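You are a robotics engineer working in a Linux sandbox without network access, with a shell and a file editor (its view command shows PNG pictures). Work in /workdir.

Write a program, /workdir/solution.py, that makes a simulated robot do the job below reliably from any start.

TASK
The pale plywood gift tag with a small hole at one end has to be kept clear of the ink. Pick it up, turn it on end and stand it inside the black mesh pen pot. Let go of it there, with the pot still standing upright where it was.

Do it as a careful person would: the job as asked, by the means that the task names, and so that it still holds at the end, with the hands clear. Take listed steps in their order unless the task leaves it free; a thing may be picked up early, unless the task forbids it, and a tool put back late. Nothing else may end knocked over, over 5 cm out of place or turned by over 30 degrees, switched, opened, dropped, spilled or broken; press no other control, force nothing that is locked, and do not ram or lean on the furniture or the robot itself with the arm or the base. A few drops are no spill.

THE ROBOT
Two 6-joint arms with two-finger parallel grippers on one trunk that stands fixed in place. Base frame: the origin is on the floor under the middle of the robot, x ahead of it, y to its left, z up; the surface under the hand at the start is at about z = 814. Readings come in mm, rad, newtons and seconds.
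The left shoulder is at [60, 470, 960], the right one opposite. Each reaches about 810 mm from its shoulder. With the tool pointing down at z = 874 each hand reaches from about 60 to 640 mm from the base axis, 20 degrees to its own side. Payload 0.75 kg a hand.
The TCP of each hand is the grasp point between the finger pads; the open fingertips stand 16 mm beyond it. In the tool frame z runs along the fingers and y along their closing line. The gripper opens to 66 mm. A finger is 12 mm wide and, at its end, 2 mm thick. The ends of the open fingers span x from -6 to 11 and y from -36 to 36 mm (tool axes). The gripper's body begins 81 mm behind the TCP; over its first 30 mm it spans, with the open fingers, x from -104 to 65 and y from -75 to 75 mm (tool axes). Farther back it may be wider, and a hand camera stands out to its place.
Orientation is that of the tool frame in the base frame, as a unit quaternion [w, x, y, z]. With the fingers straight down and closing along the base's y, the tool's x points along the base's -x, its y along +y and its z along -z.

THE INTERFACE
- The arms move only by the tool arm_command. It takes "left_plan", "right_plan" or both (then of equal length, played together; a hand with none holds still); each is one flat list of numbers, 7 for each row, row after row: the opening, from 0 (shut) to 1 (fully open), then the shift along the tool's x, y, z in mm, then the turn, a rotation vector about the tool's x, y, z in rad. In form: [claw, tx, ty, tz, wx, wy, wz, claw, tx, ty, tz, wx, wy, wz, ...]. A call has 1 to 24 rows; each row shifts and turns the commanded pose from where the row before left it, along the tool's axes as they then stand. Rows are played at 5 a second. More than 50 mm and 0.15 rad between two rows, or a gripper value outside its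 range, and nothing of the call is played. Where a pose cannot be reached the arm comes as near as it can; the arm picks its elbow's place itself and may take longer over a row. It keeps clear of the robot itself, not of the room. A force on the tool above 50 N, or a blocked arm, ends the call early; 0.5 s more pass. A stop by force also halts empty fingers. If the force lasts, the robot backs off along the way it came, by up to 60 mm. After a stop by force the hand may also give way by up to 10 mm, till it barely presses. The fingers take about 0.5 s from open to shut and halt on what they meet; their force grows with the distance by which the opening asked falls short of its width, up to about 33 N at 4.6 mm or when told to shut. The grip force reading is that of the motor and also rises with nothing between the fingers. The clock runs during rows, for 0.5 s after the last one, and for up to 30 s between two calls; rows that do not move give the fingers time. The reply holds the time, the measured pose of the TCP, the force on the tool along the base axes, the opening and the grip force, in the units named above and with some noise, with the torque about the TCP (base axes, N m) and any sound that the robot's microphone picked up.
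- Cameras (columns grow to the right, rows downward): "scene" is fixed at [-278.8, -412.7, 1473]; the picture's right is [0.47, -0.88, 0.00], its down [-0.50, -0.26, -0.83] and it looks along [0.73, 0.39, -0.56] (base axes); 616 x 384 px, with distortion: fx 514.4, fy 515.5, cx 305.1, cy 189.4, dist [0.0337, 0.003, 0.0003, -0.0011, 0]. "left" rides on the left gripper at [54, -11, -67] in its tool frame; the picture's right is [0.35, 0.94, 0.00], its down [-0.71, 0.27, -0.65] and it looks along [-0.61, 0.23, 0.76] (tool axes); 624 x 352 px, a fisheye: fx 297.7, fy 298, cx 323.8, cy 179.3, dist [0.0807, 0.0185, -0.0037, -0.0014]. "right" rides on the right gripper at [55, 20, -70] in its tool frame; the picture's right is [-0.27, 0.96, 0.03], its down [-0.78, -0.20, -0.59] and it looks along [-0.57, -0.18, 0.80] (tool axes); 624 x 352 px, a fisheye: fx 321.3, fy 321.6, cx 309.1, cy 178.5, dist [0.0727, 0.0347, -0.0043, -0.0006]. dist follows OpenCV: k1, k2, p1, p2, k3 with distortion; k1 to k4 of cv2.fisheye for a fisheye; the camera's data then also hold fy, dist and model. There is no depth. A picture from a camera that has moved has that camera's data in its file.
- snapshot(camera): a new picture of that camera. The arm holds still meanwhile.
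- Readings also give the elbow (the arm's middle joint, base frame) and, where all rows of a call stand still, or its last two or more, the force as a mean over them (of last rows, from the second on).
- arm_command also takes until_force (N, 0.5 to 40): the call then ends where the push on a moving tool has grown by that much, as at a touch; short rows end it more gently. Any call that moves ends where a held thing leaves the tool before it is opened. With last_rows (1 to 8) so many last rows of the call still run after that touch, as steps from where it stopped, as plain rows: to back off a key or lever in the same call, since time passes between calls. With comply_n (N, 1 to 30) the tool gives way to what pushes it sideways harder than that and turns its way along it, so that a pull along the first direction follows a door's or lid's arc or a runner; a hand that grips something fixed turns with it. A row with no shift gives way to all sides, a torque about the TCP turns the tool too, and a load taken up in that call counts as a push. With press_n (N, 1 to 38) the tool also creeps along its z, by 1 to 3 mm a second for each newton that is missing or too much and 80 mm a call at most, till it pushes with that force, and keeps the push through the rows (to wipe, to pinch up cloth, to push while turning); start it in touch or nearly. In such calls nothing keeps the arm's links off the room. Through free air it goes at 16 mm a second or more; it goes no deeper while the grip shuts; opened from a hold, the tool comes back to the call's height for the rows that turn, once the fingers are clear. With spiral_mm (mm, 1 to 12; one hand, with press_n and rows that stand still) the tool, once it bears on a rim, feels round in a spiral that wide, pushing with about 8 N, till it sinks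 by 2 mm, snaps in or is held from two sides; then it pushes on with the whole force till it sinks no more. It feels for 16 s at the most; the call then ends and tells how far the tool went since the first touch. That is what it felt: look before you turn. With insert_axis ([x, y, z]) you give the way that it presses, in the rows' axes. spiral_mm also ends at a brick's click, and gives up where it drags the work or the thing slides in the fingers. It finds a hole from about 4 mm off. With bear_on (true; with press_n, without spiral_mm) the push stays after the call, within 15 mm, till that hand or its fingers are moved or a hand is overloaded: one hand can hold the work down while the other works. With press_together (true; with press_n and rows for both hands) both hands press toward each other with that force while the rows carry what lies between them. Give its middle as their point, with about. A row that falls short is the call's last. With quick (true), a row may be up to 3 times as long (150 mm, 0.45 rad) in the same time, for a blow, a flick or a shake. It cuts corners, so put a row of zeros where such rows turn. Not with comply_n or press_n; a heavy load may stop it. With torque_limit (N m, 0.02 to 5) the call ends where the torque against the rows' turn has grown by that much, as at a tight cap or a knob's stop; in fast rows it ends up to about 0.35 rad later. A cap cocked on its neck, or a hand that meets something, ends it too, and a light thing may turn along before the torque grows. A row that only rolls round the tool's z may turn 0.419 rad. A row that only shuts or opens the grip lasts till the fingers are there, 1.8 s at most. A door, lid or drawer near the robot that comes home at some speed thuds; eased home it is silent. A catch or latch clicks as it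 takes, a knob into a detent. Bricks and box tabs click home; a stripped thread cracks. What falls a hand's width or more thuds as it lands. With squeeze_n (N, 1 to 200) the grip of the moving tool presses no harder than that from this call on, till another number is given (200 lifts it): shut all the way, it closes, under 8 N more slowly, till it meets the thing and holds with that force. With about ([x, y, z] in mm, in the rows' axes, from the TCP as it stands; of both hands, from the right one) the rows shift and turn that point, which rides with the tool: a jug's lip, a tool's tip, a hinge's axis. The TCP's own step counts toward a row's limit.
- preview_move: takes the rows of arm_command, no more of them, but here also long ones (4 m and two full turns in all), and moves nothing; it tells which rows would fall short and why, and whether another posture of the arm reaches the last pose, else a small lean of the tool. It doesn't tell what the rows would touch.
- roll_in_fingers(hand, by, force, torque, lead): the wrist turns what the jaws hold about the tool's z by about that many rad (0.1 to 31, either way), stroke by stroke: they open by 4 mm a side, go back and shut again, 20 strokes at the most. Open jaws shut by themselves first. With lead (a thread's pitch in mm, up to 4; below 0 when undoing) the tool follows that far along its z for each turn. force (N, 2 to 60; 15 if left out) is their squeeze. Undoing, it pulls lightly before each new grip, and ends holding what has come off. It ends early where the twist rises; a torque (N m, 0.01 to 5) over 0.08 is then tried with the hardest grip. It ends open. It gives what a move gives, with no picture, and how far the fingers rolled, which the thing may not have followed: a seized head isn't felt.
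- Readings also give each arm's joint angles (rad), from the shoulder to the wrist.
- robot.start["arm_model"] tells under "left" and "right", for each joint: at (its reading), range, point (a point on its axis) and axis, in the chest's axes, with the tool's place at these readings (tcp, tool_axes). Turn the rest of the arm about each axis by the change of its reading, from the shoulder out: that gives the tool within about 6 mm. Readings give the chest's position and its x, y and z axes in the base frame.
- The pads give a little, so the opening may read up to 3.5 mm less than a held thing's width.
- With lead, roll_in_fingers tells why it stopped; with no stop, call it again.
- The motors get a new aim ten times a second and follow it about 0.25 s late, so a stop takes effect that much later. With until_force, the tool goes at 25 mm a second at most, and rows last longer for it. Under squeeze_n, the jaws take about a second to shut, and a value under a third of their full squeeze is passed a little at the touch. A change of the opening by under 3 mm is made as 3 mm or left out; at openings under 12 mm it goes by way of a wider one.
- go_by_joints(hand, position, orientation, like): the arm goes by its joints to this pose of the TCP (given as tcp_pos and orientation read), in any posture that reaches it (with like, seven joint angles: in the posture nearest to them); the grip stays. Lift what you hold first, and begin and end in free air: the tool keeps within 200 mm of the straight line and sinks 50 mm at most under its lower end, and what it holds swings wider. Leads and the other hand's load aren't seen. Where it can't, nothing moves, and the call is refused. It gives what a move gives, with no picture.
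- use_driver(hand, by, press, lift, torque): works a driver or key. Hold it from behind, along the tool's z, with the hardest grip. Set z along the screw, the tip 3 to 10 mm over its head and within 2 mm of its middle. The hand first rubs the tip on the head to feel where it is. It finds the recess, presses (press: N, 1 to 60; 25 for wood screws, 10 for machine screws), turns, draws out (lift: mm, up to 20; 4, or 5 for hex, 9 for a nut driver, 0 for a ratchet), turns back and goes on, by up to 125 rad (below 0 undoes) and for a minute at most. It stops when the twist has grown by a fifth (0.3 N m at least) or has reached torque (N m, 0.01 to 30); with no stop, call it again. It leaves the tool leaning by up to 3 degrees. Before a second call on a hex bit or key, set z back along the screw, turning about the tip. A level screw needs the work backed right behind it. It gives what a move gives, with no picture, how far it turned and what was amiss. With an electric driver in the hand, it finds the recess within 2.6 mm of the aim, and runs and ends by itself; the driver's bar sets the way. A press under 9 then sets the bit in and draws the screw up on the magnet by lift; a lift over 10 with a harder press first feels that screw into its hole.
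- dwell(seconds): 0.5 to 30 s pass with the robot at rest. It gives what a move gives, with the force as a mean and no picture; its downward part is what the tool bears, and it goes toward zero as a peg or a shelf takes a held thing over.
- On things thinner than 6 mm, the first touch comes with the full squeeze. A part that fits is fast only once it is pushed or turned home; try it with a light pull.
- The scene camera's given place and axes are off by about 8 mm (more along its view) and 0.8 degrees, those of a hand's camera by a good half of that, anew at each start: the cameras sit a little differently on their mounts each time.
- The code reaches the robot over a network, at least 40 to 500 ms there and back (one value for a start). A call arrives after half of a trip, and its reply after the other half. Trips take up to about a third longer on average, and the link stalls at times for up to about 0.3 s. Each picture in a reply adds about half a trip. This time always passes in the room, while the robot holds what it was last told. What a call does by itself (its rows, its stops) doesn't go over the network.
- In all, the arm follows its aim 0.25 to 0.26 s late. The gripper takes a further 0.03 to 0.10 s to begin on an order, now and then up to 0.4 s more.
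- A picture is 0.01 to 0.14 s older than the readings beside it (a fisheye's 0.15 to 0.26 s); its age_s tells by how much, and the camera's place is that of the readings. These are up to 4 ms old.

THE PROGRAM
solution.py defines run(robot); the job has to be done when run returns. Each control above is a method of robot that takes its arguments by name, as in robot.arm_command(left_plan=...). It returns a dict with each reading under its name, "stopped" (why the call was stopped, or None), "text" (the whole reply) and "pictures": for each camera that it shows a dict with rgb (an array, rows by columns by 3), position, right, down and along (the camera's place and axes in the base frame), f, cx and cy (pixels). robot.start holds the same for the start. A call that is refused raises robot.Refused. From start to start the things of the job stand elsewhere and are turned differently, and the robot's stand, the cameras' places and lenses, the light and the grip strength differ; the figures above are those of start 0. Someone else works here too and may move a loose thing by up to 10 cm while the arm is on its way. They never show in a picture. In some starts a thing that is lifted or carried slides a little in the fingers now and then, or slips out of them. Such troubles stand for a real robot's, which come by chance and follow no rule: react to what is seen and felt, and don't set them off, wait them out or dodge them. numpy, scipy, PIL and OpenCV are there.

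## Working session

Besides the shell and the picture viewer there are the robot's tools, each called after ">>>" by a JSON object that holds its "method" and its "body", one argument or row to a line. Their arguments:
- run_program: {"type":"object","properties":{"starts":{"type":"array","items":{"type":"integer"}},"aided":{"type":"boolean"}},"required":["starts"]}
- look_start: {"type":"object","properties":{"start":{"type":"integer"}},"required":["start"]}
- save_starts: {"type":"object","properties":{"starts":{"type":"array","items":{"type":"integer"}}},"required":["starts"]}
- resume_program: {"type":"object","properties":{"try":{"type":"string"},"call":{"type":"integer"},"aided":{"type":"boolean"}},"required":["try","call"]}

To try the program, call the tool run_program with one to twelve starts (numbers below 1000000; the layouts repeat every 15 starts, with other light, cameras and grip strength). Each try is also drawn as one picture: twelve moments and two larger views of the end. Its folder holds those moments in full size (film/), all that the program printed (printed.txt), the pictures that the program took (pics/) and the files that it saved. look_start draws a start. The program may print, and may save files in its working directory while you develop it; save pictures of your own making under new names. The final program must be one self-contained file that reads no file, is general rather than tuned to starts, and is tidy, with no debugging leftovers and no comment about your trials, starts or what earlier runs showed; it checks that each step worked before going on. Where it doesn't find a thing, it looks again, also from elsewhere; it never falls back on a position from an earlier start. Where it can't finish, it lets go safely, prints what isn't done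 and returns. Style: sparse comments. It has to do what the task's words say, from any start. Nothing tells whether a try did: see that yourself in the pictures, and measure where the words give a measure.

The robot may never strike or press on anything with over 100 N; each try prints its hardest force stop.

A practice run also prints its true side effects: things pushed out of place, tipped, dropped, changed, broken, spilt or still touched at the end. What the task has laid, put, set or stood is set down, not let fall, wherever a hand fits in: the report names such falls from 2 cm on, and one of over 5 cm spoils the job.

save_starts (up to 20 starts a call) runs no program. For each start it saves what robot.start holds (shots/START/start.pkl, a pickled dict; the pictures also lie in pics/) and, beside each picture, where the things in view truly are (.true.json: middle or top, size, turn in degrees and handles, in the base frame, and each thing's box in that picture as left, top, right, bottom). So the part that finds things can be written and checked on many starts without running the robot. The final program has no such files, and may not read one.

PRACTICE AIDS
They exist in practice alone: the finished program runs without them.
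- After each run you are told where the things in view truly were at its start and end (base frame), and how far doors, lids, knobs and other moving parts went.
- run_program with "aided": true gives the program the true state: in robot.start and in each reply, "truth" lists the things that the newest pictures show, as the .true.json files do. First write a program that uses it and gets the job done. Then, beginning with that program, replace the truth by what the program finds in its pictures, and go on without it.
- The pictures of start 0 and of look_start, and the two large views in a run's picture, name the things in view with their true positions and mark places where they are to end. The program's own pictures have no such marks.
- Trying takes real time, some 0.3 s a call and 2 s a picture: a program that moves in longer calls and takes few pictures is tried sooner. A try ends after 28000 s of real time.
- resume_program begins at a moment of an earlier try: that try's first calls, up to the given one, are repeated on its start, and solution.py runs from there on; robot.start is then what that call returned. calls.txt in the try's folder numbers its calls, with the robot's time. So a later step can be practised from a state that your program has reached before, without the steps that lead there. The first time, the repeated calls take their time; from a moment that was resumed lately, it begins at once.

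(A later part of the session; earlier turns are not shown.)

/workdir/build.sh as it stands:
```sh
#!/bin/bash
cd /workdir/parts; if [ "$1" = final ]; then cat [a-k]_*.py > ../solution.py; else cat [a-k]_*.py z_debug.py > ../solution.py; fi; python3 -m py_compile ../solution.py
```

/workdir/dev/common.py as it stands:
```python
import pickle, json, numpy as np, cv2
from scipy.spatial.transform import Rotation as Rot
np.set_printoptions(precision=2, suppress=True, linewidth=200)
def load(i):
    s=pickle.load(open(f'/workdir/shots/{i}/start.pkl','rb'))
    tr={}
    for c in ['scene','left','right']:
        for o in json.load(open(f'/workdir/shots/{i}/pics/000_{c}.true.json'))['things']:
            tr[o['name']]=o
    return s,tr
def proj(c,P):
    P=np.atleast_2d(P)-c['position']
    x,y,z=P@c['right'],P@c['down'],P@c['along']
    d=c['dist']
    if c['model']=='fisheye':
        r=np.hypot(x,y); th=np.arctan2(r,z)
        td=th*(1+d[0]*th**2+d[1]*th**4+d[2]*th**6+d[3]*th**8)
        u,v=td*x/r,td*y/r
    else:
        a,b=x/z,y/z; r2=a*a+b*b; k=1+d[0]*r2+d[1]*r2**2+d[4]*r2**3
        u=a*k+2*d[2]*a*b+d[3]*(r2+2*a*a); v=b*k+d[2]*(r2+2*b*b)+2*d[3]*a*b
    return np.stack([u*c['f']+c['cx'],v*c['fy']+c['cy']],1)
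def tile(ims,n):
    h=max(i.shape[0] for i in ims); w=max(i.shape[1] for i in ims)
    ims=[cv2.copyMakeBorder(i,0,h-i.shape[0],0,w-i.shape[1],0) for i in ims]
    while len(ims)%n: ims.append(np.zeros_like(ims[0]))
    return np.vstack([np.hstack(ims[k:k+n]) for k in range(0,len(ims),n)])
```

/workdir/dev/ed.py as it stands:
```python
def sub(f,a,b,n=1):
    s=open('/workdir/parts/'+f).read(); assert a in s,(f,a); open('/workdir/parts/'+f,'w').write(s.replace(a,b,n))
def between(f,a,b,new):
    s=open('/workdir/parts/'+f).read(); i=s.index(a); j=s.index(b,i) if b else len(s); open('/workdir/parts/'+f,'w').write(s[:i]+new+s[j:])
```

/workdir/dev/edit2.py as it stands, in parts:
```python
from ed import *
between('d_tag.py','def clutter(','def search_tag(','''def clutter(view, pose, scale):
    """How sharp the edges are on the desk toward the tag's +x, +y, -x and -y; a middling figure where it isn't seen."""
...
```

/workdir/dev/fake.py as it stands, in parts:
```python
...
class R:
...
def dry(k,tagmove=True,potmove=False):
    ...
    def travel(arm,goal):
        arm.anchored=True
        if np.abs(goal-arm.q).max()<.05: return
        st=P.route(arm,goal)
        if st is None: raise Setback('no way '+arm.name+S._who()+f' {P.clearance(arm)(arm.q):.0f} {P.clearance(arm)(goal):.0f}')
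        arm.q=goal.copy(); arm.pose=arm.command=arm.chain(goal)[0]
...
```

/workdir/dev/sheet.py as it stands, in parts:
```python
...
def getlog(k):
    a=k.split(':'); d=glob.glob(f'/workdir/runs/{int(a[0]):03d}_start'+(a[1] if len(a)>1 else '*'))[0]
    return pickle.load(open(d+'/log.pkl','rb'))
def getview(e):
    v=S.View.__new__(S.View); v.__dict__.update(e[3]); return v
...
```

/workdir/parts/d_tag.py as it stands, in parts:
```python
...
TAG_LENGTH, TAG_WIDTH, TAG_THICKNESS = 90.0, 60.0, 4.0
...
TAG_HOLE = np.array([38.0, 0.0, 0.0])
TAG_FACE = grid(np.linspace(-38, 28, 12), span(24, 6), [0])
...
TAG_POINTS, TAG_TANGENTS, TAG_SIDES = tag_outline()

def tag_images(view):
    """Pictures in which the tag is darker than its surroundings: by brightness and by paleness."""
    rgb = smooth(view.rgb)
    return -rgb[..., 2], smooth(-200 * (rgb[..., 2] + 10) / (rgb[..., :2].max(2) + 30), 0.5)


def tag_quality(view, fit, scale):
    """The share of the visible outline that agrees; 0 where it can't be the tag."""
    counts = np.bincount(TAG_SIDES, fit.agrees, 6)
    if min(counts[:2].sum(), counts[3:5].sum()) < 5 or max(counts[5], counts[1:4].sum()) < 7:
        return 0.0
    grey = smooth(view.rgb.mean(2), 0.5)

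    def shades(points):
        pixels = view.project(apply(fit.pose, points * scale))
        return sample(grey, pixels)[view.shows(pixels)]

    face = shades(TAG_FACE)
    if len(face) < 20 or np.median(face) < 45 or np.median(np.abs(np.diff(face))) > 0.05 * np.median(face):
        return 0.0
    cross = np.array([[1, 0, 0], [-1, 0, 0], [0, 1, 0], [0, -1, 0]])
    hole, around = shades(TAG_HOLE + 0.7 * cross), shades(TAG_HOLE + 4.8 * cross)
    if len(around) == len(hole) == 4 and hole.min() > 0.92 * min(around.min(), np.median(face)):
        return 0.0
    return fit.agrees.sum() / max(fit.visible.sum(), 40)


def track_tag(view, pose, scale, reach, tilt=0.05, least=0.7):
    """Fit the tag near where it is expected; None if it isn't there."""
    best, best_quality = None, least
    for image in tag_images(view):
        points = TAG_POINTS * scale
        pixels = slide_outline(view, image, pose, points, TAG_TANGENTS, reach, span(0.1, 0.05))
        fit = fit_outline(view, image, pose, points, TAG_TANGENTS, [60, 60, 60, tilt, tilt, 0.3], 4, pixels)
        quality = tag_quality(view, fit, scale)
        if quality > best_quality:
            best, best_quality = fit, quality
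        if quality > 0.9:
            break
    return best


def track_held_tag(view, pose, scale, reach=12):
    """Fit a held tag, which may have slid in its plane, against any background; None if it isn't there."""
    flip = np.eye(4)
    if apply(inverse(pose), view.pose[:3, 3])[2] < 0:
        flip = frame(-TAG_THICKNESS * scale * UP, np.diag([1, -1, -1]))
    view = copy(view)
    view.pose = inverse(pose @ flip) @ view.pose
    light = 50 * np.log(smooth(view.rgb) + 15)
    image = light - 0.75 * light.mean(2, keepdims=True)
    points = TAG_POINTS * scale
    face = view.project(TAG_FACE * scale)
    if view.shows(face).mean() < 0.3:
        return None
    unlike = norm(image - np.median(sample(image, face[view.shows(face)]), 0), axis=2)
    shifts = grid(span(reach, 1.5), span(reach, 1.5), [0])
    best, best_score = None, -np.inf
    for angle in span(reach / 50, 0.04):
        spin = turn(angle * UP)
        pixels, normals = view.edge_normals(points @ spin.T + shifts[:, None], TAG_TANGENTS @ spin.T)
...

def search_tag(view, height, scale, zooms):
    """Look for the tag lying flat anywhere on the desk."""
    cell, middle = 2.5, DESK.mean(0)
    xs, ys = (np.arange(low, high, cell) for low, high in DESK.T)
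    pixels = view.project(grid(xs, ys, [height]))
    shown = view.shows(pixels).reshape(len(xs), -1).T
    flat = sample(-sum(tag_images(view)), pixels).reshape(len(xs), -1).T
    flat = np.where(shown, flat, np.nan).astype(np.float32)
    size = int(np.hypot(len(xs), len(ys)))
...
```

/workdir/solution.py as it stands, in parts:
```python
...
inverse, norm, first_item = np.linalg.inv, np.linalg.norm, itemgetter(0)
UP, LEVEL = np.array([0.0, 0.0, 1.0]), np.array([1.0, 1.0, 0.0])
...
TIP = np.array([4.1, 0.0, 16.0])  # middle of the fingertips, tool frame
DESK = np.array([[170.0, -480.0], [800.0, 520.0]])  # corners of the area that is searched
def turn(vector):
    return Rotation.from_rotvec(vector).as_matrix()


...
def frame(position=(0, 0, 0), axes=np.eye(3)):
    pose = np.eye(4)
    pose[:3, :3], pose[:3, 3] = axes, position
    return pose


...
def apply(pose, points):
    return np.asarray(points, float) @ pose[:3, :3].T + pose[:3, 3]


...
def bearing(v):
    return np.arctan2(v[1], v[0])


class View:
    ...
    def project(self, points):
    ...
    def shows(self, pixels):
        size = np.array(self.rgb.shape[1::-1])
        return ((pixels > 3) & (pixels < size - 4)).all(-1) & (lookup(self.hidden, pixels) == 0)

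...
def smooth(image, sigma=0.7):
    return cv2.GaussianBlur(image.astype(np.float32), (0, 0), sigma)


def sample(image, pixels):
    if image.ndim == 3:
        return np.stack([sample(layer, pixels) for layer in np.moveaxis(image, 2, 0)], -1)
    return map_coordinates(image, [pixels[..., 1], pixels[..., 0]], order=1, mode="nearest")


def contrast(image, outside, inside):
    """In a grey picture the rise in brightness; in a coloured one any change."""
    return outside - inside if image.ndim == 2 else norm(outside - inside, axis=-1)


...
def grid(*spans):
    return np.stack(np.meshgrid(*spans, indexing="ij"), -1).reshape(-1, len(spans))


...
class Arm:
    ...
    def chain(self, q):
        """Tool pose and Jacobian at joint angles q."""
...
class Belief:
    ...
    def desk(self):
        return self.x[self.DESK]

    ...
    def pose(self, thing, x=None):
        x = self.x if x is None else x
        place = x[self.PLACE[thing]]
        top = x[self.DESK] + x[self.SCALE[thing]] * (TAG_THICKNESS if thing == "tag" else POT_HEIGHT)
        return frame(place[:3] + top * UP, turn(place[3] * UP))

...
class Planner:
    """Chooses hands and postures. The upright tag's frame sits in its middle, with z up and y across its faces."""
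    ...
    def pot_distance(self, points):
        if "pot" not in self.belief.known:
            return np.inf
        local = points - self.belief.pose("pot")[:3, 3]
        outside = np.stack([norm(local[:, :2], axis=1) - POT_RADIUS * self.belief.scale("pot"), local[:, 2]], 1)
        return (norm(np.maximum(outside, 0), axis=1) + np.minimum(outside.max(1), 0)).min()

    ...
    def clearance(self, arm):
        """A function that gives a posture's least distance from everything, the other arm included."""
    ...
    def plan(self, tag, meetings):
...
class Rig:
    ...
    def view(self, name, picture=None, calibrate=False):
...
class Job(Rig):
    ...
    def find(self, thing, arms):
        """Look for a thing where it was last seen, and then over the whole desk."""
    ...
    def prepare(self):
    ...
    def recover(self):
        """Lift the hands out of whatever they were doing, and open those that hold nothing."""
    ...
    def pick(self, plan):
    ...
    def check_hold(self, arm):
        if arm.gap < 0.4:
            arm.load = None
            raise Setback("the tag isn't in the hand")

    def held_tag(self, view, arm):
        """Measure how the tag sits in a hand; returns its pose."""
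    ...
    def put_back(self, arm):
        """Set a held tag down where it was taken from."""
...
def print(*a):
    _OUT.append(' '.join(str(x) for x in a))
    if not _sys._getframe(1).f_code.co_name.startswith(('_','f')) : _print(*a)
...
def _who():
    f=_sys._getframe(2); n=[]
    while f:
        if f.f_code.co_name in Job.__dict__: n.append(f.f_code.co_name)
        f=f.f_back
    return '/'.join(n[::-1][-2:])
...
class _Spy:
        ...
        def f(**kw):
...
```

```bash
cd /workdir; grep -n -B22 -A14 STOP runs/019_start109/dbg.txt | cut -c1-170; grep PLAN runs/019_start109/dbg.txt; cd dev; python3 sheet.py 0.7 19:109 14,15,16,17,18,19,20,21,22,25,26,27,28,29,30,31
```

```text
56-   travel c42 t111.0 right survey/look_at miss [-0.3  0.3  0.2 -0.1 -0.3  0. ] gap 66.0 held [ 3.  1. -0.  3. -2. -1.]
57-[15] c43 spot pot right [350.  -27.6 804.2] sc 0.934 
58-[15] c43 spot tag right none
59-   travel c44 t114.2 left find/look_at miss [ 0.1 -0.4  0.1  0.2 -0.4 -0.2] gap 66.0 held [ -3. -21.   3.   1.  -3.  -1.]
60-[16] c45 spot tag left [307.3 102.5 718.2] sc 0.929 
61-[16] c45 spot pot left [349.8 -28.8 803.6] sc 0.933 
62-   travel c46 t118.2 right survey/look_at miss [-0.2  0.1  0.7  0.2 -0.2 -0.1] gap 66.0 held [  5.  -0. -12.  -1.   3.   2.]
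63-[17] c47 spot tag right [307.2 103.2 717.8] sc 0.929 
64-[17] c47 spot pot right [350.1 -27.9 803.4] sc 0.934 
65-PLAN 4 left lean 6 along 0 room 32 end 1 tilt 36 at [108. -24. 153.] pinch 0 crowd (array([False, False, False, False]),) offs [-0.3 -0.2 -0.1 -1.4  0.2 -0.5 -0.2 -0.2
66-   travel c48 t124.3 right attempt/pick miss [ 0.2 -0.5 -0.3  0.  -0.2 -0.1] gap 66.0 held [ -0. -14.  -9.  -2.   5.   3.]
67-   travel c49 t127.4 left attempt/pick miss [-0.3  0.   0.4  0.2 -0.1 -0.4] gap 66.0 held [ 2. -2. -5. -3. -2.  5.]
68-   move c50 left attempt/pick miss [-2.1  0.4 -1.6  0.1  0.2  0.1] F [-7.1 12.1  4.8] gap 66.0 held [-0. -3. -8. -5. -0.  3.]
69-[18] c51 spot tag left [306.7 102.6 716.6] sc 0.930  tips [-15.1  32.9  61.4] [-15.1 -33.1  61.3]
70-   move c52 left attempt/pick miss [-0.8 -1.7  0.2 -0.   0.3 -0.1] F [-7.6 11.6  6. ] gap 66.0 held [-2. -4. -4. -9. -4.  4.]
71-[19] c53 spot tag left [307.1 102.2 716.8] sc 0.930  tips [-0.6 31.4 26.5] [ -0.6 -34.6  26.6]
72-   move c54 left attempt/pick miss [ 1.5 -1.4  2.4 -0.4 -0.4 -0.3] F [ 1.1 -4.1  4.7] gap 66.0 held [-2. -1.  0. -7. -1.  7.]
73-[20] c55 spot tag left [307.1 102.6 716.8] sc 0.930  tips [ 2.5 31.9 10. ] [  2.1 -34.1  10.2]
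74-   move c56 left attempt/pick miss [ 1.3 -0.8  6.1 -0.  -0.3  0.3] F [-11.   16.2  18.9] gap 66.0 held [-2.  6. -3. -3. -8.  1.]
75-[21] c57 spot tag left [307.1 102.9 716.7] sc 0.930  tips [ 1.6 32.6 -2.9] [  2.  -33.4  -2.9]
76-grip c58 left to 0.0: 54.3 force 32.4
77-   move c59 left attempt/pick miss [-0.6  2.7 -5.   0.8 -0.1  0.2] F [ 0.7 -1.2 -9.7] gap 54.3 held [ -2. -26.  -5.   2.   4.  -5.]
78:  STOP 60 attempt/hand_over stopped in row 16 (left hand): the held thing left the tool; the commanded pose is now the measured one
79-  TEXT 60 attempt/hand_over heard: thud
80-Setback: stopped in row 16 (left hand): the held thing left the tool; the commanded pose is now the measured one
81-grip c61 left to 10.0: 9.9 force 0.3
82-grip c62 left to 66.0: 66.0 force 0.1
83-[22] c63 spot tag scene none
84-[22] c63 spot pot scene [350.2 -28.1 803.7] sc 0.935 
85-   travel c66 t166.4 left prepare/survey miss [-0.2 -0.9  0.  -0.   0.4 -0.2] gap 66.0 held [ -2. -17.  -5.   2.  -0.   1.]
86-   travel c66 t166.4 right prepare/survey miss [ 0.3 -0.5 -0.2  0.  -0.4 -0.1] gap 66.0 held [ 0. -0.  0.  0. -1. -0.]
87-   travel c67 t170.7 left find/look_at miss [-0.3  0.5 -0.4  0.1  0.1 -0.2] gap 66.0 held [ 3. -3.  4.  1. -6. -1.]
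88-[23] c68 spot pot left [350.1 -27.6 802.9] sc 0.934 
89-[23] c68 spot tag left none
90-   travel c70 t176.9 right survey/look_at miss [ 0.1  0.3 -0.3 -0.4  0.3  0.3] gap 66.0 held [ 2.  1. -2.  5. -0. -2.]
91-[24] c71 spot pot right [349.7 -27.5 803.3] sc 0.934 
92-[24] c71 spot tag right none
PLAN 8 left lean 18 along -18 room 24 end 1 tilt 36 at [ 86.  -1. 190.] pinch 0 crowd (array([False, False, False, False]),) offs [-0.3 -0.2 -0.1 -1.5  0.3 -0.4 -0.6 -0.1 -0.2  1.9 -1.6  4.7]
PLAN 4 left lean 6 along 0 room 32 end 1 tilt 36 at [108. -24. 153.] pinch 0 crowd (array([False, False, False, False]),) offs [-0.3 -0.2 -0.1 -1.4  0.2 -0.5 -0.2 -0.2 -0.1  1.6 -2.   5.3]
```

View /workdir/pics/sheet.png

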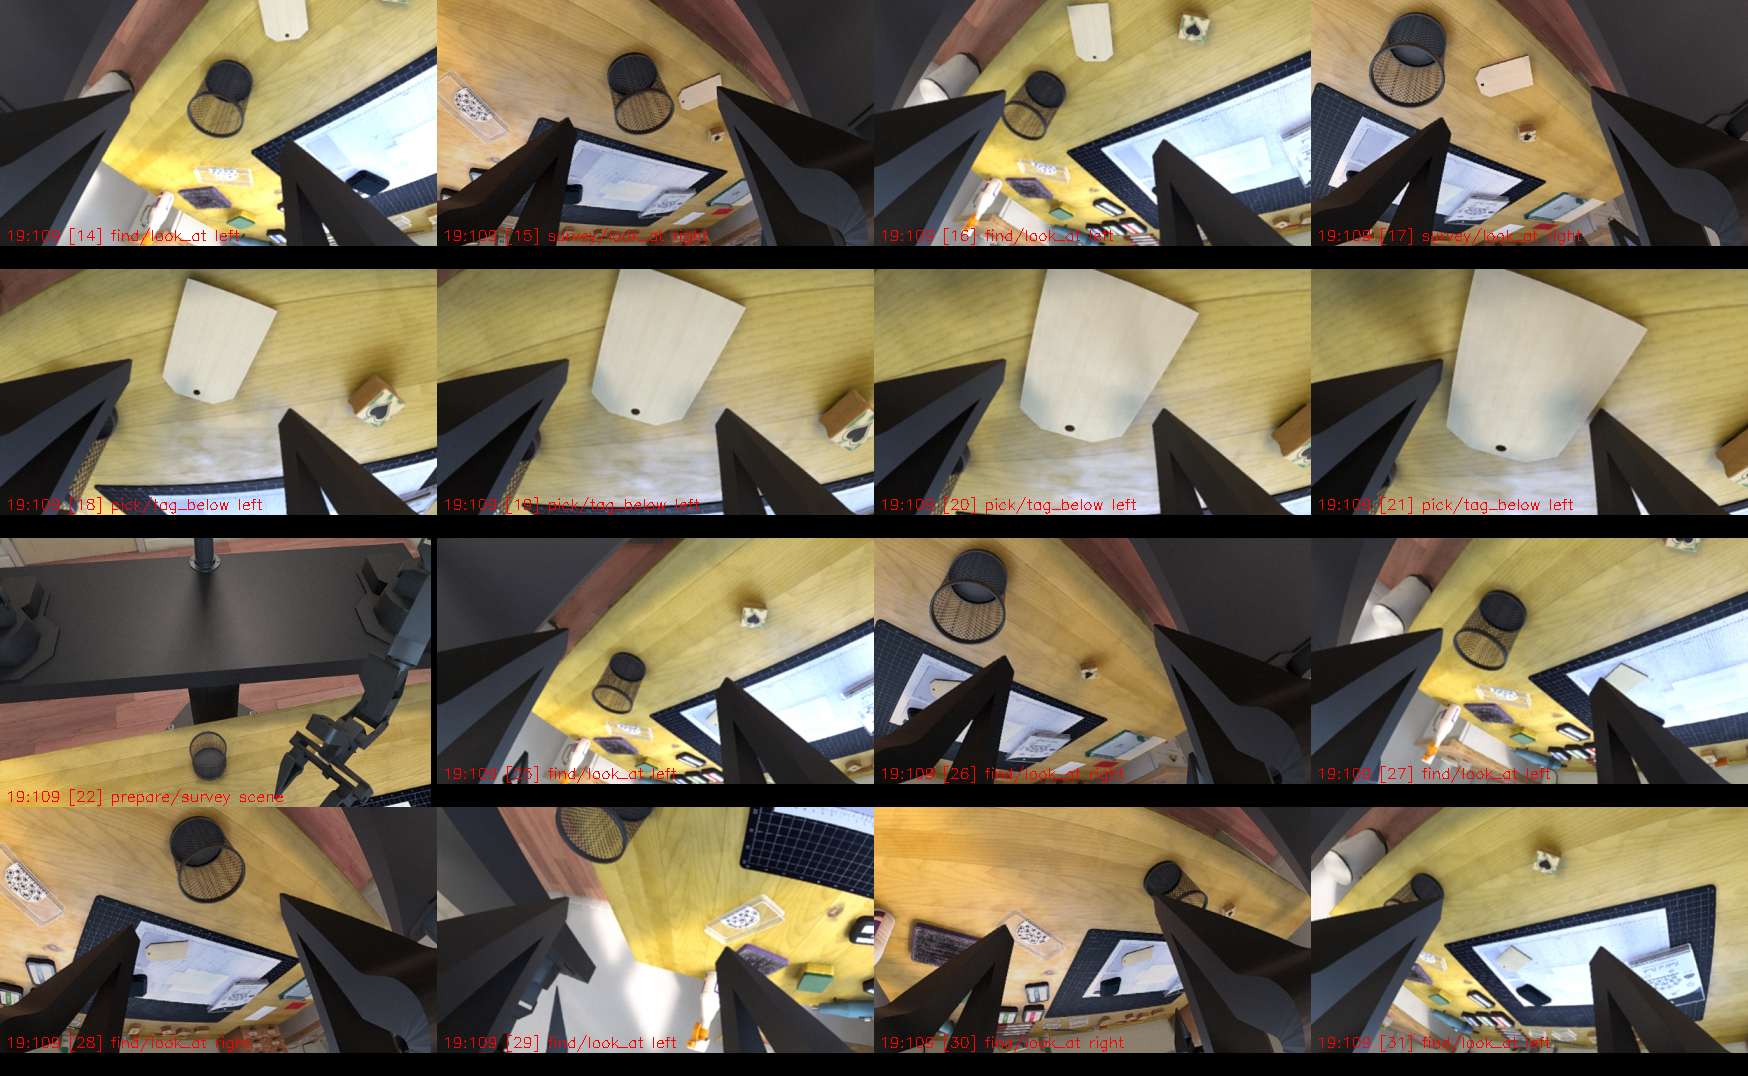

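```bash
cd /workdir/dev; cat > t6.py <<'E'
import fake
from fake import *
old=Planner.route
def route(self,arm,goal):
    r=old(self,arm,goal)
    if r and arm.load is not None and 'hand_over' in S._who():
        B=self.belief; Q=np.concatenate([np.linspace(a,b,12) for a,b in zip([arm.q]+r,r)])
        P=np.array([(arm.chain(q)[0]@arm.load)[:3,3] for q in Q])-self.free_spot
        print(len(r),'max ahead',P[:,0].max().round(),'min',P[:,0].min().round(),'aside',P[:,1].min().round(),P[:,1].max().round(),'high',P[:,2].max().round(),'end',P[-1].round(),'pot',round(min(self.pot_distance(p[None]*LEVEL) for p in P+self.free_spot)),'clear',round(min(self.clearance(arm)(q) for q in Q)))
    return r
Planner.route=route
Planner.choose=(lambda old: lambda P,c: old(P,c))(Planner.choose)
for k in range(1,15): r=dry(k); r[2]=='ok' or print(r)
E
OMP_NUM_THREADS=1 python3 t6.py; cd ..; ./build.sh; cat >> solution.py <<'E'

def _run(robot):
    j=Job(robot); need=True; n=0
    for i in range(12):
        try:
            j.recover()
            if need: j.prepare()
            need=True
            j.pick(j.plan); a=j.plan.giver; n+=1
            j.travel(a,j.plan.giver_joints); j.check_hold(a)
            j.held_tag(j.view(a.name),a); d=apply(inverse(a.load),TIP)
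            print('CYCLE',n,d,a.gap)
            j.put_back(a); need=False
            if n>=8: break
        except Setback as e: print('SB',n,str(e)[:70])
E
```

```text
2 max ahead 112.0 min -3.0 aside -25.0 38.0 high 155.0 end [ 34.   1. 155.] pot 68 clear 39
2 max ahead 204.0 min 4.0 aside -7.0 136.0 high 236.0 end [ 33.   1. 155.] pot 104 clear 39
2 max ahead 154.0 min -0.0 aside -11.0 17.0 high 190.0 end [ 35.   1. 190.] pot 85 clear 37
2 max ahead 115.0 min -0.0 aside -46.0 46.0 high 190.0 end [ 85.   1. 190.] pot 70 clear 32
2 max ahead 50.0 min -0.0 aside -108.0 0.0 high 160.0 end [ 34. -59. 155.] pot 80 clear 39
2 max ahead 92.0 min -0.0 aside -50.0 1.0 high 189.0 end [ 34.   1. 189.] pot 101 clear 39
2 max ahead 80.0 min -0.0 aside -78.0 0.0 high 155.0 end [ 35. -59. 155.] pot 114 clear 37
2 max ahead 109.0 min -0.0 aside -63.0 0.0 high 157.0 end [ 35. -59. 155.] pot 72 clear 38
2 max ahead 135.0 min 8.0 aside -8.0 2.0 high 190.0 end [ 33.   2. 190.] pot 130 clear 9
2 max ahead 143.0 min -0.0 aside -51.0 1.0 high 248.0 end [ 35.   1. 155.] pot 87 clear 39
2 max ahead 154.0 min 7.0 aside -94.0 2.0 high 221.0 end [ 34.   1. 156.] pot 86 clear 39
2 max ahead 179.0 min 3.0 aside -109.0 -7.0 high 182.0 end [ 84. -59. 156.] pot 133 clear 36
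2 max ahead 103.0 min -0.0 aside -76.0 0.0 high 189.0 end [ 34. -59. 189.] pot 172 clear 39
2 max ahead 133.0 min -0.0 aside -132.0 0.0 high 185.0 end [ 85. -59. 155.] pot 78 clear 38
```

>>> {"method": "run_program", "body": {
  "starts": [109,112,7],
  "aided": true
}}

```text
start 109: the program ran to its end; ended at 774 s after 309 calls; force stops 0; side effects: none; picture: runs/020_start109/film.png
truly, at the start (base frame, mm): plywood gift tag middle [323.0, 76.0, 714.0], turned -17.0 degrees; pen pot middle [345.0, -32.0, 758.0], turned -131.0 degrees; wooden heart stamp middle [351.0, 223.0, 723.0], turned -126.0 degrees; long acrylic block middle [531.0, -215.0, 723.0], turned -119.0 degrees; poppy field cling stamp middle [531.0, -215.0, 714.0], turned 61.0 degrees
truly, at the end (base frame, mm): plywood gift tag middle [446.0, 84.0, 716.0], turned -16.0 degrees; pen pot middle [345.0, -32.0, 758.0], turned -131.0 degrees; wooden heart stamp middle [351.0, 223.0, 723.0], turned -126.0 degrees; grid paper middle [618.0, 191.0, 715.0], its own corners [[468.0, 376.0, 715.0], [510.0, -21.0, 715.0], [767.0, 6.0, 715.0], [726.0, 403.0, 715.0]], 100% lying open; white card strip middle [633.0, 191.0, 717.0], its own corners [[601.0, 253.0, 717.0], [612.0, 124.0, 717.0], [665.0, 128.0, 717.0], [654.0, 257.0, 717.0]], 100% lying open; folded white card base middle [632.0, 215.0, 716.0], its own corners [[579.0, 275.0, 717.0], [592.0, 146.0, 717.0], [592.0, 146.0, 715.0], [578.0, 275.0, 715.0]], 52% lying open; black ink pad middle [699.0, 64.0, 724.0], turned -62.0 degrees; black cutting mat middle [676.0, 193.0, 714.0], turned -84.0 degrees; dragonfly cling stamp middle [613.0, 332.0, 718.0], turned -73.0 degrees; stamp cleaner spray trigger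 middle [532.0, -463.0, 879.0], turned to -0.0 degrees (shut 0.0, open 20.0); long acrylic block middle [531.0, -215.0, 723.0], turned -119.0 degrees; poppy field cling stamp middle [531.0, -215.0, 714.0], turned 61.0 degrees; poppy stamp case lid middle [656.0, 383.0, 728.0], turned to -0.0 degrees (shut 0.0, open 184.0); black ink pad lid middle [741.0, -140.0, 718.0], turned -70.0 degrees; poppy stamp case middle [655.0, 386.0, 721.0], turned -73.0 degrees; stamp cleaner spray middle [547.0, -488.0, 816.0], turned -59.0 degrees
truly, parts that move: stamp cleaner spray trigger turns from 0 (shut) to 20 (open) degrees: -0 at the start, -0 to -0 on the way, -0 at the end; poppy stamp case lid turns from 0 (shut) to 184 (open) degrees: -0 at the start, -0 to -0 on the way, -0 at the end

start 112: the program ran to its end; ended at 818 s after 350 calls; force stops 0; side effects: none; picture: runs/020_start112/film.png
truly, at the start (base frame, mm): plywood gift tag middle [382.0, 143.0, 733.0], turned 138.0 degrees; pen pot middle [323.0, -37.0, 778.0], turned 132.0 degrees; wooden heart stamp middle [386.0, 273.0, 742.0], turned -109.0 degrees; long acrylic block middle [519.0, -307.0, 743.0], turned -48.0 degrees; poppy field cling stamp middle [519.0, -308.0, 733.0], turned 132.0 degrees
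truly, at the end (base frame, mm): plywood gift tag middle [506.0, 84.0, 736.0], turned 99.0 degrees; pen pot middle [323.0, -37.0, 778.0], turned 132.0 degrees; grid paper middle [671.0, 77.0, 735.0], its own corners [[550.0, 291.0, 735.0], [526.0, -120.0, 735.0], [792.0, -136.0, 735.0], [816.0, 275.0, 735.0]], 100% lying open; white card strip middle [684.0, 75.0, 736.0], its own corners [[663.0, 144.0, 737.0], [651.0, 11.0, 736.0], [705.0, 7.0, 737.0], [717.0, 139.0, 737.0]], 100% lying open; folded white card base middle [687.0, 101.0, 735.0], its own corners [[643.0, 171.0, 736.0], [634.0, 38.0, 736.0], [633.0, 38.0, 735.0], [643.0, 171.0, 735.0]], 52% lying open; wooden heart stamp middle [386.0, 273.0, 742.0], turned -109.0 degrees; black cutting mat middle [726.0, 71.0, 733.0], turned -94.0 degrees; black ink pad middle [732.0, -66.0, 743.0], turned -72.0 degrees; poppy stamp case lid middle [741.0, 267.0, 748.0], turned to -0.0 degrees (shut 0.0, open 184.0); poppy stamp case middle [741.0, 270.0, 741.0], turned -83.0 degrees; stamp cleaner spray trigger middle [458.0, -581.0, 903.0], turned to -0.0 degrees (shut 0.0, open 20.0); long acrylic block middle [519.0, -307.0, 743.0], turned -48.0 degrees; poppy field cling stamp middle [519.0, -308.0, 733.0], turned 132.0 degrees; stamp cleaner spray middle [476.0, -604.0, 839.0], turned -53.0 degrees; stamp scrub pad middle [529.0, -477.0, 739.0], turned -101.0 degrees; black ink pad lid middle [739.0, -283.0, 738.0], turned -96.0 degrees
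truly, parts that move: stamp cleaner spray trigger turns from 0 (shut) to 20 (open) degrees: -0 at the start, -0 to -0 on the way, -0 at the end; poppy stamp case lid turns from 0 (shut) to 184 (open) degrees: -0 at the start, -0 to -0 on the way, -0 at the end

start 7: the program ran to its end; ended at 810 s after 276 calls; force stops 0; side effects: none; picture: runs/020_start7/film.png
truly, at the start (base frame, mm): plywood gift tag middle [382.0, 143.0, 733.0], turned 138.0 degrees; pen pot middle [323.0, -37.0, 778.0], turned 132.0 degrees; wooden heart stamp middle [386.0, 273.0, 742.0], turned -109.0 degrees
truly, at the end (base frame, mm): plywood gift tag middle [509.0, 32.0, 736.0], turned 107.0 degrees; pen pot middle [323.0, -37.0, 778.0], turned 132.0 degrees; wooden heart stamp middle [386.0, 273.0, 742.0], turned -109.0 degrees
truly, parts that move: stamp cleaner spray trigger turns from 0 (shut) to 20 (open) degrees: -0 at the start, -0 to -0 on the way, -0 at the end; poppy stamp case lid turns from 0 (shut) to 184 (open) degrees: -0 at the start, -0 to -0 on the way, -0 at the end; heat tool switch slides from 0 (shut) to 9 (open) mm: 0 at the start, 0 to 0 on the way, 0 at the end
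```

```bash
cd /workdir; for s in 109 112 7; do echo == $s; grep -h "CYCLE\|^SB\|STOP\|PLAN\|STROKE\|no plan" runs/020_start$s/dbg.txt | cut -c1-130; done
```

```text
== 109
PLAN 8 left lean 18 along -18 room 24 end 1 tilt 36 at [ 86.  -1. 190.] pinch 0 crowd (array([False, False, False, False]),) offs 
SB 0 the tag isn't seen where it was
STROKE left [-78.5  57.   -0. ] 22 (array([False, False, False, False]),)
no plan
PLAN 6 left lean 18 along 0 room 26 end 1 tilt 36 at [ 70. -29. 190.] pinch 0 crowd (array([False, False, False, False]),) offs [-
CYCLE 1 [11.5  0.7 -0.3] 54.3
  STOP 63 put_back stopped in row 17 (left hand): the held thing left the tool; the commanded pose is now the measured one
SB 1 stopped in row 17 (left hand): the held thing left the tool; the comma
STROKE left [-6.8 46.5 -0. ] 23 (array([ True,  True,  True, False]),)
PLAN 10 left lean -0 along 0 room 15 end -1 tilt 36 at [-36.  16. 154.] pinch 0 crowd (array([ True,  True,  True, False]),) offs 
PLAN 4 left lean 6 along 0 room 30 end 1 tilt 36 at [-29. -19. 155.] pinch 0 crowd (array([ True,  True, False, False]),) offs [ 0
CYCLE 2 [ 8.  -0.2 -3. ] 54.3
CYCLE 3 [-0.2 -0.2 -4.4] 54.3
  STOP 135 put_back stopped in row 1 (left hand): the held thing left the tool; the commanded pose is now the measured one
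SB 3 stopped in row 1 (left hand): the held thing left the tool; the comman
STROKE left [-8.2 46.3 -0. ] 31 (array([ True,  True, False, False]),)
PLAN 6 left lean -0 along 0 room 23 end -1 tilt 36 at [-32.   2. 156.] pinch 0 crowd (array([ True,  True, False, False]),) offs [
PLAN 4 left lean 6 along 0 room 40 end 1 tilt 36 at [-19. -35. 157.] pinch 0 crowd (array([ True, False, False, False]),) offs [-0
CYCLE 4 [ 0.2 -0.2 -4.4] 54.3
CYCLE 5 [ 0.7 -0.2 -2.9] 54.6
  STOP 205 put_back stopped in row 24 (left hand): the held thing left the tool; the commanded pose is now the measured one
SB 5 stopped in row 24 (left hand): the held thing left the tool; the comma
PLAN 4 left lean 6 along 0 room 39 end 1 tilt 36 at [-25. -27. 158.] pinch 0 crowd (array([ True,  True, False, False]),) offs [-0
CYCLE 6 [ 4.8 -0.1 -2.5] 54.3
  STOP 253 pick stopped in row 9 (left hand): the held thing left the tool; the commanded pose is now the measured one
SB 6 stopped in row 9 (left hand): the held thing left the tool; the comman
PLAN 4 left lean 6 along 0 room 29 end 1 tilt 36 at [-28. -13. 161.] pinch 0 crowd (array([ True,  True, False, False]),) offs [-0
CYCLE 7 [ 4.7 -0.1 -1.2] 54.3
CYCLE 8 [-0.2 -0.4 -1.5] 54.3
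== 112
PLAN 3 left lean 6 along 0 room 43 end -1 tilt 36 at [ 36. -61. 155.] pinch 0 crowd (array([False, False, False, False]),) offs [ 
CYCLE 1 [-0.9  0.1 -3.2] 56.0
  STOP 44  stopped in row 12 (left hand): the held thing left the tool; the commanded pose is now the measured one
SB 2 stopped in row 12 (left hand): the held thing left the tool; the comma
STROKE right [-10.5  96.4  -0. ] 24 (array([ True, False, False,  True]),)
PLAN 3 right lean 12 along 0 room 28 end 1 tilt 0 at [-52. 173. 235.] pinch 10 crowd (array([ True, False, False,  True]),) offs [
STROKE left [-29.5  92.4  -0. ] 24 (array([False, False, False,  True]),)
PLAN 3 left lean 6 along 0 room 42 end -1 tilt 36 at [-42.  33. 157.] pinch 0 crowd (array([False, False, False,  True]),) offs [ 
PLAN 3 left lean 6 along 0 room 43 end -1 tilt 36 at [-16. -54. 156.] pinch 0 crowd (array([False, False, False, False]),) offs [ 
CYCLE 3 [-5.1  0.1 -2.6] 56.0
CYCLE 4 [-0.1  0.1 -2.9] 56.0
CYCLE 5 [-0.8  0.2 -2.8] 56.0
  STOP 149 put_back stopped in row 17 (left hand): the held thing left the tool; the commanded pose is now the measured one
SB 5 stopped in row 17 (left hand): the held thing left the tool; the comma
PLAN 3 left lean 6 along 0 room 45 end -1 tilt 36 at [-68.  -3. 155.] pinch 0 crowd (array([False, False,  True,  True]),) offs [ 
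CYCLE 6 [-0.6  0.1 -2.4] 56.0
  STOP 187 put_back stopped in row 21 (left hand): the held thing left the tool; the commanded pose is now the measured one
SB 6 stopped in row 21 (left hand): the held thing left the tool; the comma
PLAN 3 left lean 12 along 0 room 37 end -1 tilt 36 at [-77.   6. 158.] pinch 0 crowd (array([False, False,  True,  True]),) offs [
SB 6 the fingers didn't come down beside the tag
PLAN 3 left lean 12 along 0 room 36 end -1 tilt 36 at [-76.   6. 162.] pinch 0 crowd (array([False, False,  True,  True]),) offs [
CYCLE 7 [ 1.  -0.1 -3.1] 56.0
CYCLE 8 [-6.5 -0.1 -2.1] 56.0
  STOP 307 put_back stopped in row 24 (left hand): the held thing left the tool; the commanded pose is now the measured one
SB 8 stopped in row 24 (left hand): the held thing left the tool; the comma
PLAN 3 left lean 12 along 0 room 36 end -1 tilt 36 at [-79.   0. 163.] pinch 0 crowd (array([ True, False,  True,  True]),) offs [
CYCLE 9 [-2.6 -0.2 -1.8] 56.0
== 7
PLAN 3 left lean 6 along 0 room 43 end -1 tilt 36 at [ 36. -61. 155.] pinch 0 crowd (array([False, False, False, False]),) offs [ 
SB 0 the tag isn't seen where it was
PLAN 4 left lean 12 along 0 room 30 end -1 tilt 36 at [ 89.  -1. 155.] pinch 0 crowd (array([False, False,  True, False]),) offs [
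CYCLE 1 [-2.7 -0.1 -2.4] 56.0
CYCLE 2 [-10.   -0.2  -1.8] 55.9
  STOP 60 put_back stopped in row 5 (left hand): the held thing left the tool; the commanded pose is now the measured one
SB 2 stopped in row 5 (left hand): the held thing left the tool; the comman
SB 2 the tag wasn't found
no plan
SB 2 the tag can't be reached where it lies
no plan
SB 2 the tag can't be reached where it lies
no plan
SB 2 the tag can't be reached where it lies
no plan
SB 2 the tag can't be reached where it lies
no plan
SB 2 the tag can't be reached where it lies
no plan
SB 2 the tag can't be reached where it lies
no plan
SB 2 the tag can't be reached where it lies
SB 2 the tag wasn't found
```

```bash
cd /workdir; ./build.sh; grep -h "spot tag" runs/020_start7/dbg.txt | sed -n '20,60p' | cut -c1-100 | tr '\n' ';'; cd dev; python3 sheet.py 0.7 20:7 22,25,26,27,28,31,32,33
```

```text
[21] c63 spot tag scene none;[22] c68 spot tag left none;[23] c71 spot tag right none;[24] c73 spot tag left none;[25] c75 spot tag right none;[26] c77 spot tag left none;[27] c79 spot tag right none;[28] c81 spot tag left none;[29] c83 spot tag right none;[30] c85 spot tag left none;[31] c87 spot tag right none;[32] c89 spot tag left none;[33] c91 spot tag right none;[34] c93 spot tag left none;[35] c95 spot tag right none;[36] c97 spot tag left none;[37] c99 spot tag right none;[38] c101 spot tag left none;[39] c103 spot tag right none;[40] c104 spot tag scene none;[41] c106 spot tag left none;[42] c108 spot tag right none;[43] c110 spot tag left none;[44] c112 spot tag right none;[45] c114 spot tag left none;[46] c116 spot tag right none;[47] c118 spot tag left [ 662.8 -338.8  769.2] sc 1.122 err [ 153.7 -370.7   31.2] tilt 1 yaw 107.0;[48] c120 spot tag right none;[49] c121 spot tag scene none;[50] c123 spot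 tag left none;[51] c125 spot tag right none;[52] c126 spot tag left none;[53] c128 spot tag right none;[54] c130 spot tag left none;[55] c132 spot tag right none;[56] c134 spot tag left none;[57] c136 spot tag right none;[58] c138 spot tag left [ 664.2 -377.5  773.4] sc 1.185 err [ 155.1 -409.5   35.4] tilt 1 yaw 107.0;[59] c140 spot tag right none;[60] c141 spot tag scene none;[61] c143 spot tag left none;
```

View /workdir/pics/sheet.png

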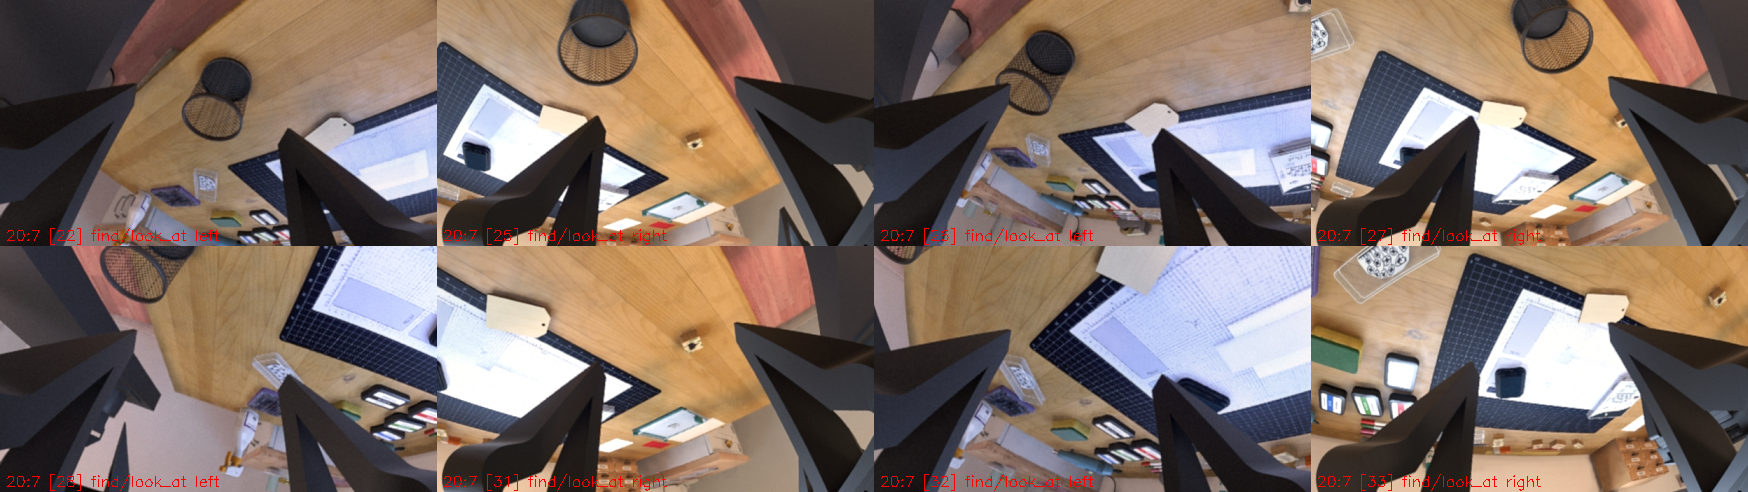

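```bash
cd /workdir/dev; cp ../parts/d_tag.py d_tag_old.txt; cat > edit5.py <<'E'
from ed import *
between('d_tag.py','def tag_images(','def tag_quality(','''def tint(view):
    """A coloured picture in which shadows count for little."""
    light = 50 * np.log(smooth(view.rgb) + 15)
    return light - 0.75 * light.mean(2, keepdims=True)


def tag_images(view):
    """Two grey pictures in which the tag is darker than the desk, by brightness and by paleness; a third for any background."""
    rgb = smooth(view.rgb)
    return -rgb[..., 2], smooth(-200 * (rgb[..., 2] + 10) / (rgb[..., :2].max(2) + 30), 0.5), 3 * tint(view)


''')
sub('d_tag.py','''    light = 50 * np.log(smooth(view.rgb) + 15)
    image = light - 0.75 * light.mean(2, keepdims=True)
    points = TAG_POINTS * scale
''','''    image, points = tint(view), TAG_POINTS * scale
''')
between('d_tag.py','def search_tag(',None,'''def oblongs(view, image, height, scale, zooms):
    """Plain oblongs of the tag's size on the desk, the clearest first: (score, place, yaw, zoom)."""
    cell, middle = 2.5, DESK.mean(0)
    xs, ys = (np.arange(low, high, cell) for low, high in DESK.T)
    pixels = view.project(grid(xs, ys, [height])).reshape(len(xs), -1, 2).swapaxes(0, 1)
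    flat = sample(image, pixels)
    flat[~view.shows(pixels)] = np.nan
    size = int(np.hypot(len(xs), len(ys)))
    found = []
    for yaw in np.radians(np.arange(0, 180, 6)):
        spin = turn(yaw * UP)[:2, :2]
        warp = np.c_[spin, (middle - DESK[0]) / cell - spin @ [size / 2, size / 2]]
        level = cv2.warpAffine(flat, warp, (size, size), flags=cv2.INTER_LINEAR | cv2.WARP_INVERSE_MAP, borderValue=[np.nan] * 3)
        steps = [contrast(level, np.roll(level, way, k), np.roll(level, -way, k)) for k in (0, 1) for way in (1, -1)]
        steps = np.nan_to_num(np.clip(steps, -25, 25))
        busy = cv2.blur(np.abs(steps).sum(0), (20, 12))
        near, far, tail, head = (cv2.blur(step, box) for step, box in zip(steps, [(26, 1)] * 2 + [(1, 14)] * 2))
        for zoom in zooms:
            a, b = (int(round(side * scale * zoom / 2 / cell)) for side in (TAG_LENGTH, TAG_WIDTH))
            score = 2 * np.minimum(np.roll(near, b, 0), np.roll(far, -b, 0)) + np.roll(tail, a, 1) + np.roll(head, -a, 1) - busy
            _, best, _, place = cv2.minMaxLoc(score)
            found.append((best, middle + spin @ (np.array(place) - size / 2) * cell, yaw, zoom))
    return sorted(found, key=first_item, reverse=True)


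def search_tag(view, height, scale, zooms):
    """Look for the tag lying flat anywhere on the desk."""
    bright, pale, coloured = tag_images(view)
    eye, found = view.pose[:3, 3], []
    for image in (bright + pale, coloured):
        tried = []
        for _, place, yaw, zoom in oblongs(view, image, height, scale, zooms):
            if len(tried) < 8 and sum(norm(place - other) < 25 for other in tried) < 2:
                tried.append(place)
                for way in (yaw, yaw + np.pi):
                    fit = track_tag(view, frame(eye + (np.r_[place, height] - eye) / zoom, turn(way * UP)), scale, 4, tilt=0.02)
                    if fit and looks_like_tag(view, fit, scale):
                        found.append(fit)
            if any(fit.agrees.mean() > 0.97 for fit in found):
                break
        if found:
            return max(found, key=lambda fit: fit.agrees.sum())
    return None


''')
sub('d_tag.py','def track_tag(','''def looks_like_tag(view, fit, scale):
    """A stricter test for a new find."""
    return fit.agrees.mean() > 0.65 and fit.agrees[np.isin(TAG_SIDES, (1, 3))].mean() > 0.4


def track_tag(''')
E
python3 edit5.py; cd ..; ./build.sh; cd dev; cat > t_any.py <<'E'
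from sheet import *
from solution import *
import builtins,time; print=builtins.print
from multiprocessing import Pool
def feats(view,fit,scale):
    grey=smooth(view.rgb.mean(2),0.5); sh=lambda p:sample(grey,view.project(apply(fit.pose,p*scale)))
    px=view.project(apply(fit.pose,TAG_FACE*scale)); vis=view.shows(px)
    t=sample(tint(view),px)[vis]; dev=norm(t-np.median(t,0),axis=1)
    cross=np.array([[1,0,0],[-1,0,0],[0,1,0],[0,-1,0]])
    hv=view.shows(view.project(apply(fit.pose,(TAG_HOLE+4.8*cross)*scale))).all()
    return np.array([fit.agrees.mean(),np.percentile(dev,90),hv,sh(TAG_HOLE+.7*cross).min()/sh(TAG_HOLE+4.8*cross).min()])
def one(a):
    k,i,e,tr=a; v=getview(e); c,yaw,sc=tr
    vis=v.shows(v.project(apply(frame(c,turn(np.radians(yaw)*UP)),TAG_POINTS*sc))).mean()
    t0=time.time(); f=search_tag(v,c[2],sc,np.array([.9,.95,1,1.05,1.1])); t=time.time()-t0
    if f is None: return k,i,vis,None,None,t
    return k,i,vis,norm((f.pose[:3,3]-c)[:2])+abs((np.degrees(bearing(f.pose[:3,0]))-yaw+90)%180-90),feats(v,f,sc),t
if __name__=='__main__':
    J=[]
    for k,lo,hi,sc in (('19:109',22,42,.93),('20:7',21,40,.95),('20:7',47,48,.95),('20:7',58,59,.95),('20:112',0,999,.95),('20:109',0,999,.93)):
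        for i,e in list(enumerate(getlog(k)))[lo:hi]:
            if 'look_at' not in e[0] and 'survey' not in e[0] or (hi>100 and i%2): continue
            if k=='19:109': tr=(np.array([562,68,720.]),-57,sc)
            elif k=='20:7': tr=(np.array([509,32,737.]),107,sc)
            else:
                t=[t for t in e[2]['truth'] if 'gift' in t['name']]
                if not t: continue
                tr=(np.array(t[0]['centre']),t[0]['yaw'],sc)
            J.append((k,i,e,tr))
    R=Pool(2).map(one,J,1)
    print('missed',[(r[0],r[1],round(r[2],2)) for r in R if r[3] is None and r[2]>.85])
    print('false',[(r[0],r[1],round(r[3]),r[4].round(2).tolist()) for r in R if r[3] is not None and r[3]>35])
    G=np.array([r[4] for r in R if r[3] is not None and r[3]<=35]); np.set_printoptions(precision=2)
    print(len(G),'found of',sum(r[2]>.85 for r in R),np.percentile(G,[0,5,50,95,100],axis=0).T,'time',max(r[5] for r in R))
E
OMP_NUM_THREADS=1 python3 t_any.py
```

```text
missed [('19:109', 28, np.float64(1.0)), ('19:109', 30, np.float64(1.0)), ('19:109', 38, np.float64(1.0)), ('20:112', 14, np.float64(1.0)), ('20:109', 2, np.float64(0.93))]
false [('19:109', 24, 317, [0.77, 6.02, 1.0, 0.63]), ('19:109', 33, 272, [0.73, 11.8, 1.0, 0.69]), ('20:7', 30, 319, [0.67, 9.66, 0.0, 1.05]), ('20:7', 47, 313, [0.73, 9.47, 0.0, 1.03])]
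55 found of 61 [[ 0.68  0.82  0.99  1.    1.  ]
 [ 0.33  0.47  0.78  1.77 27.76]
 [ 1.    1.    1.    1.    1.  ]
 [ 0.13  0.17  0.46  0.84  0.87]] time 5.789135694503784
```

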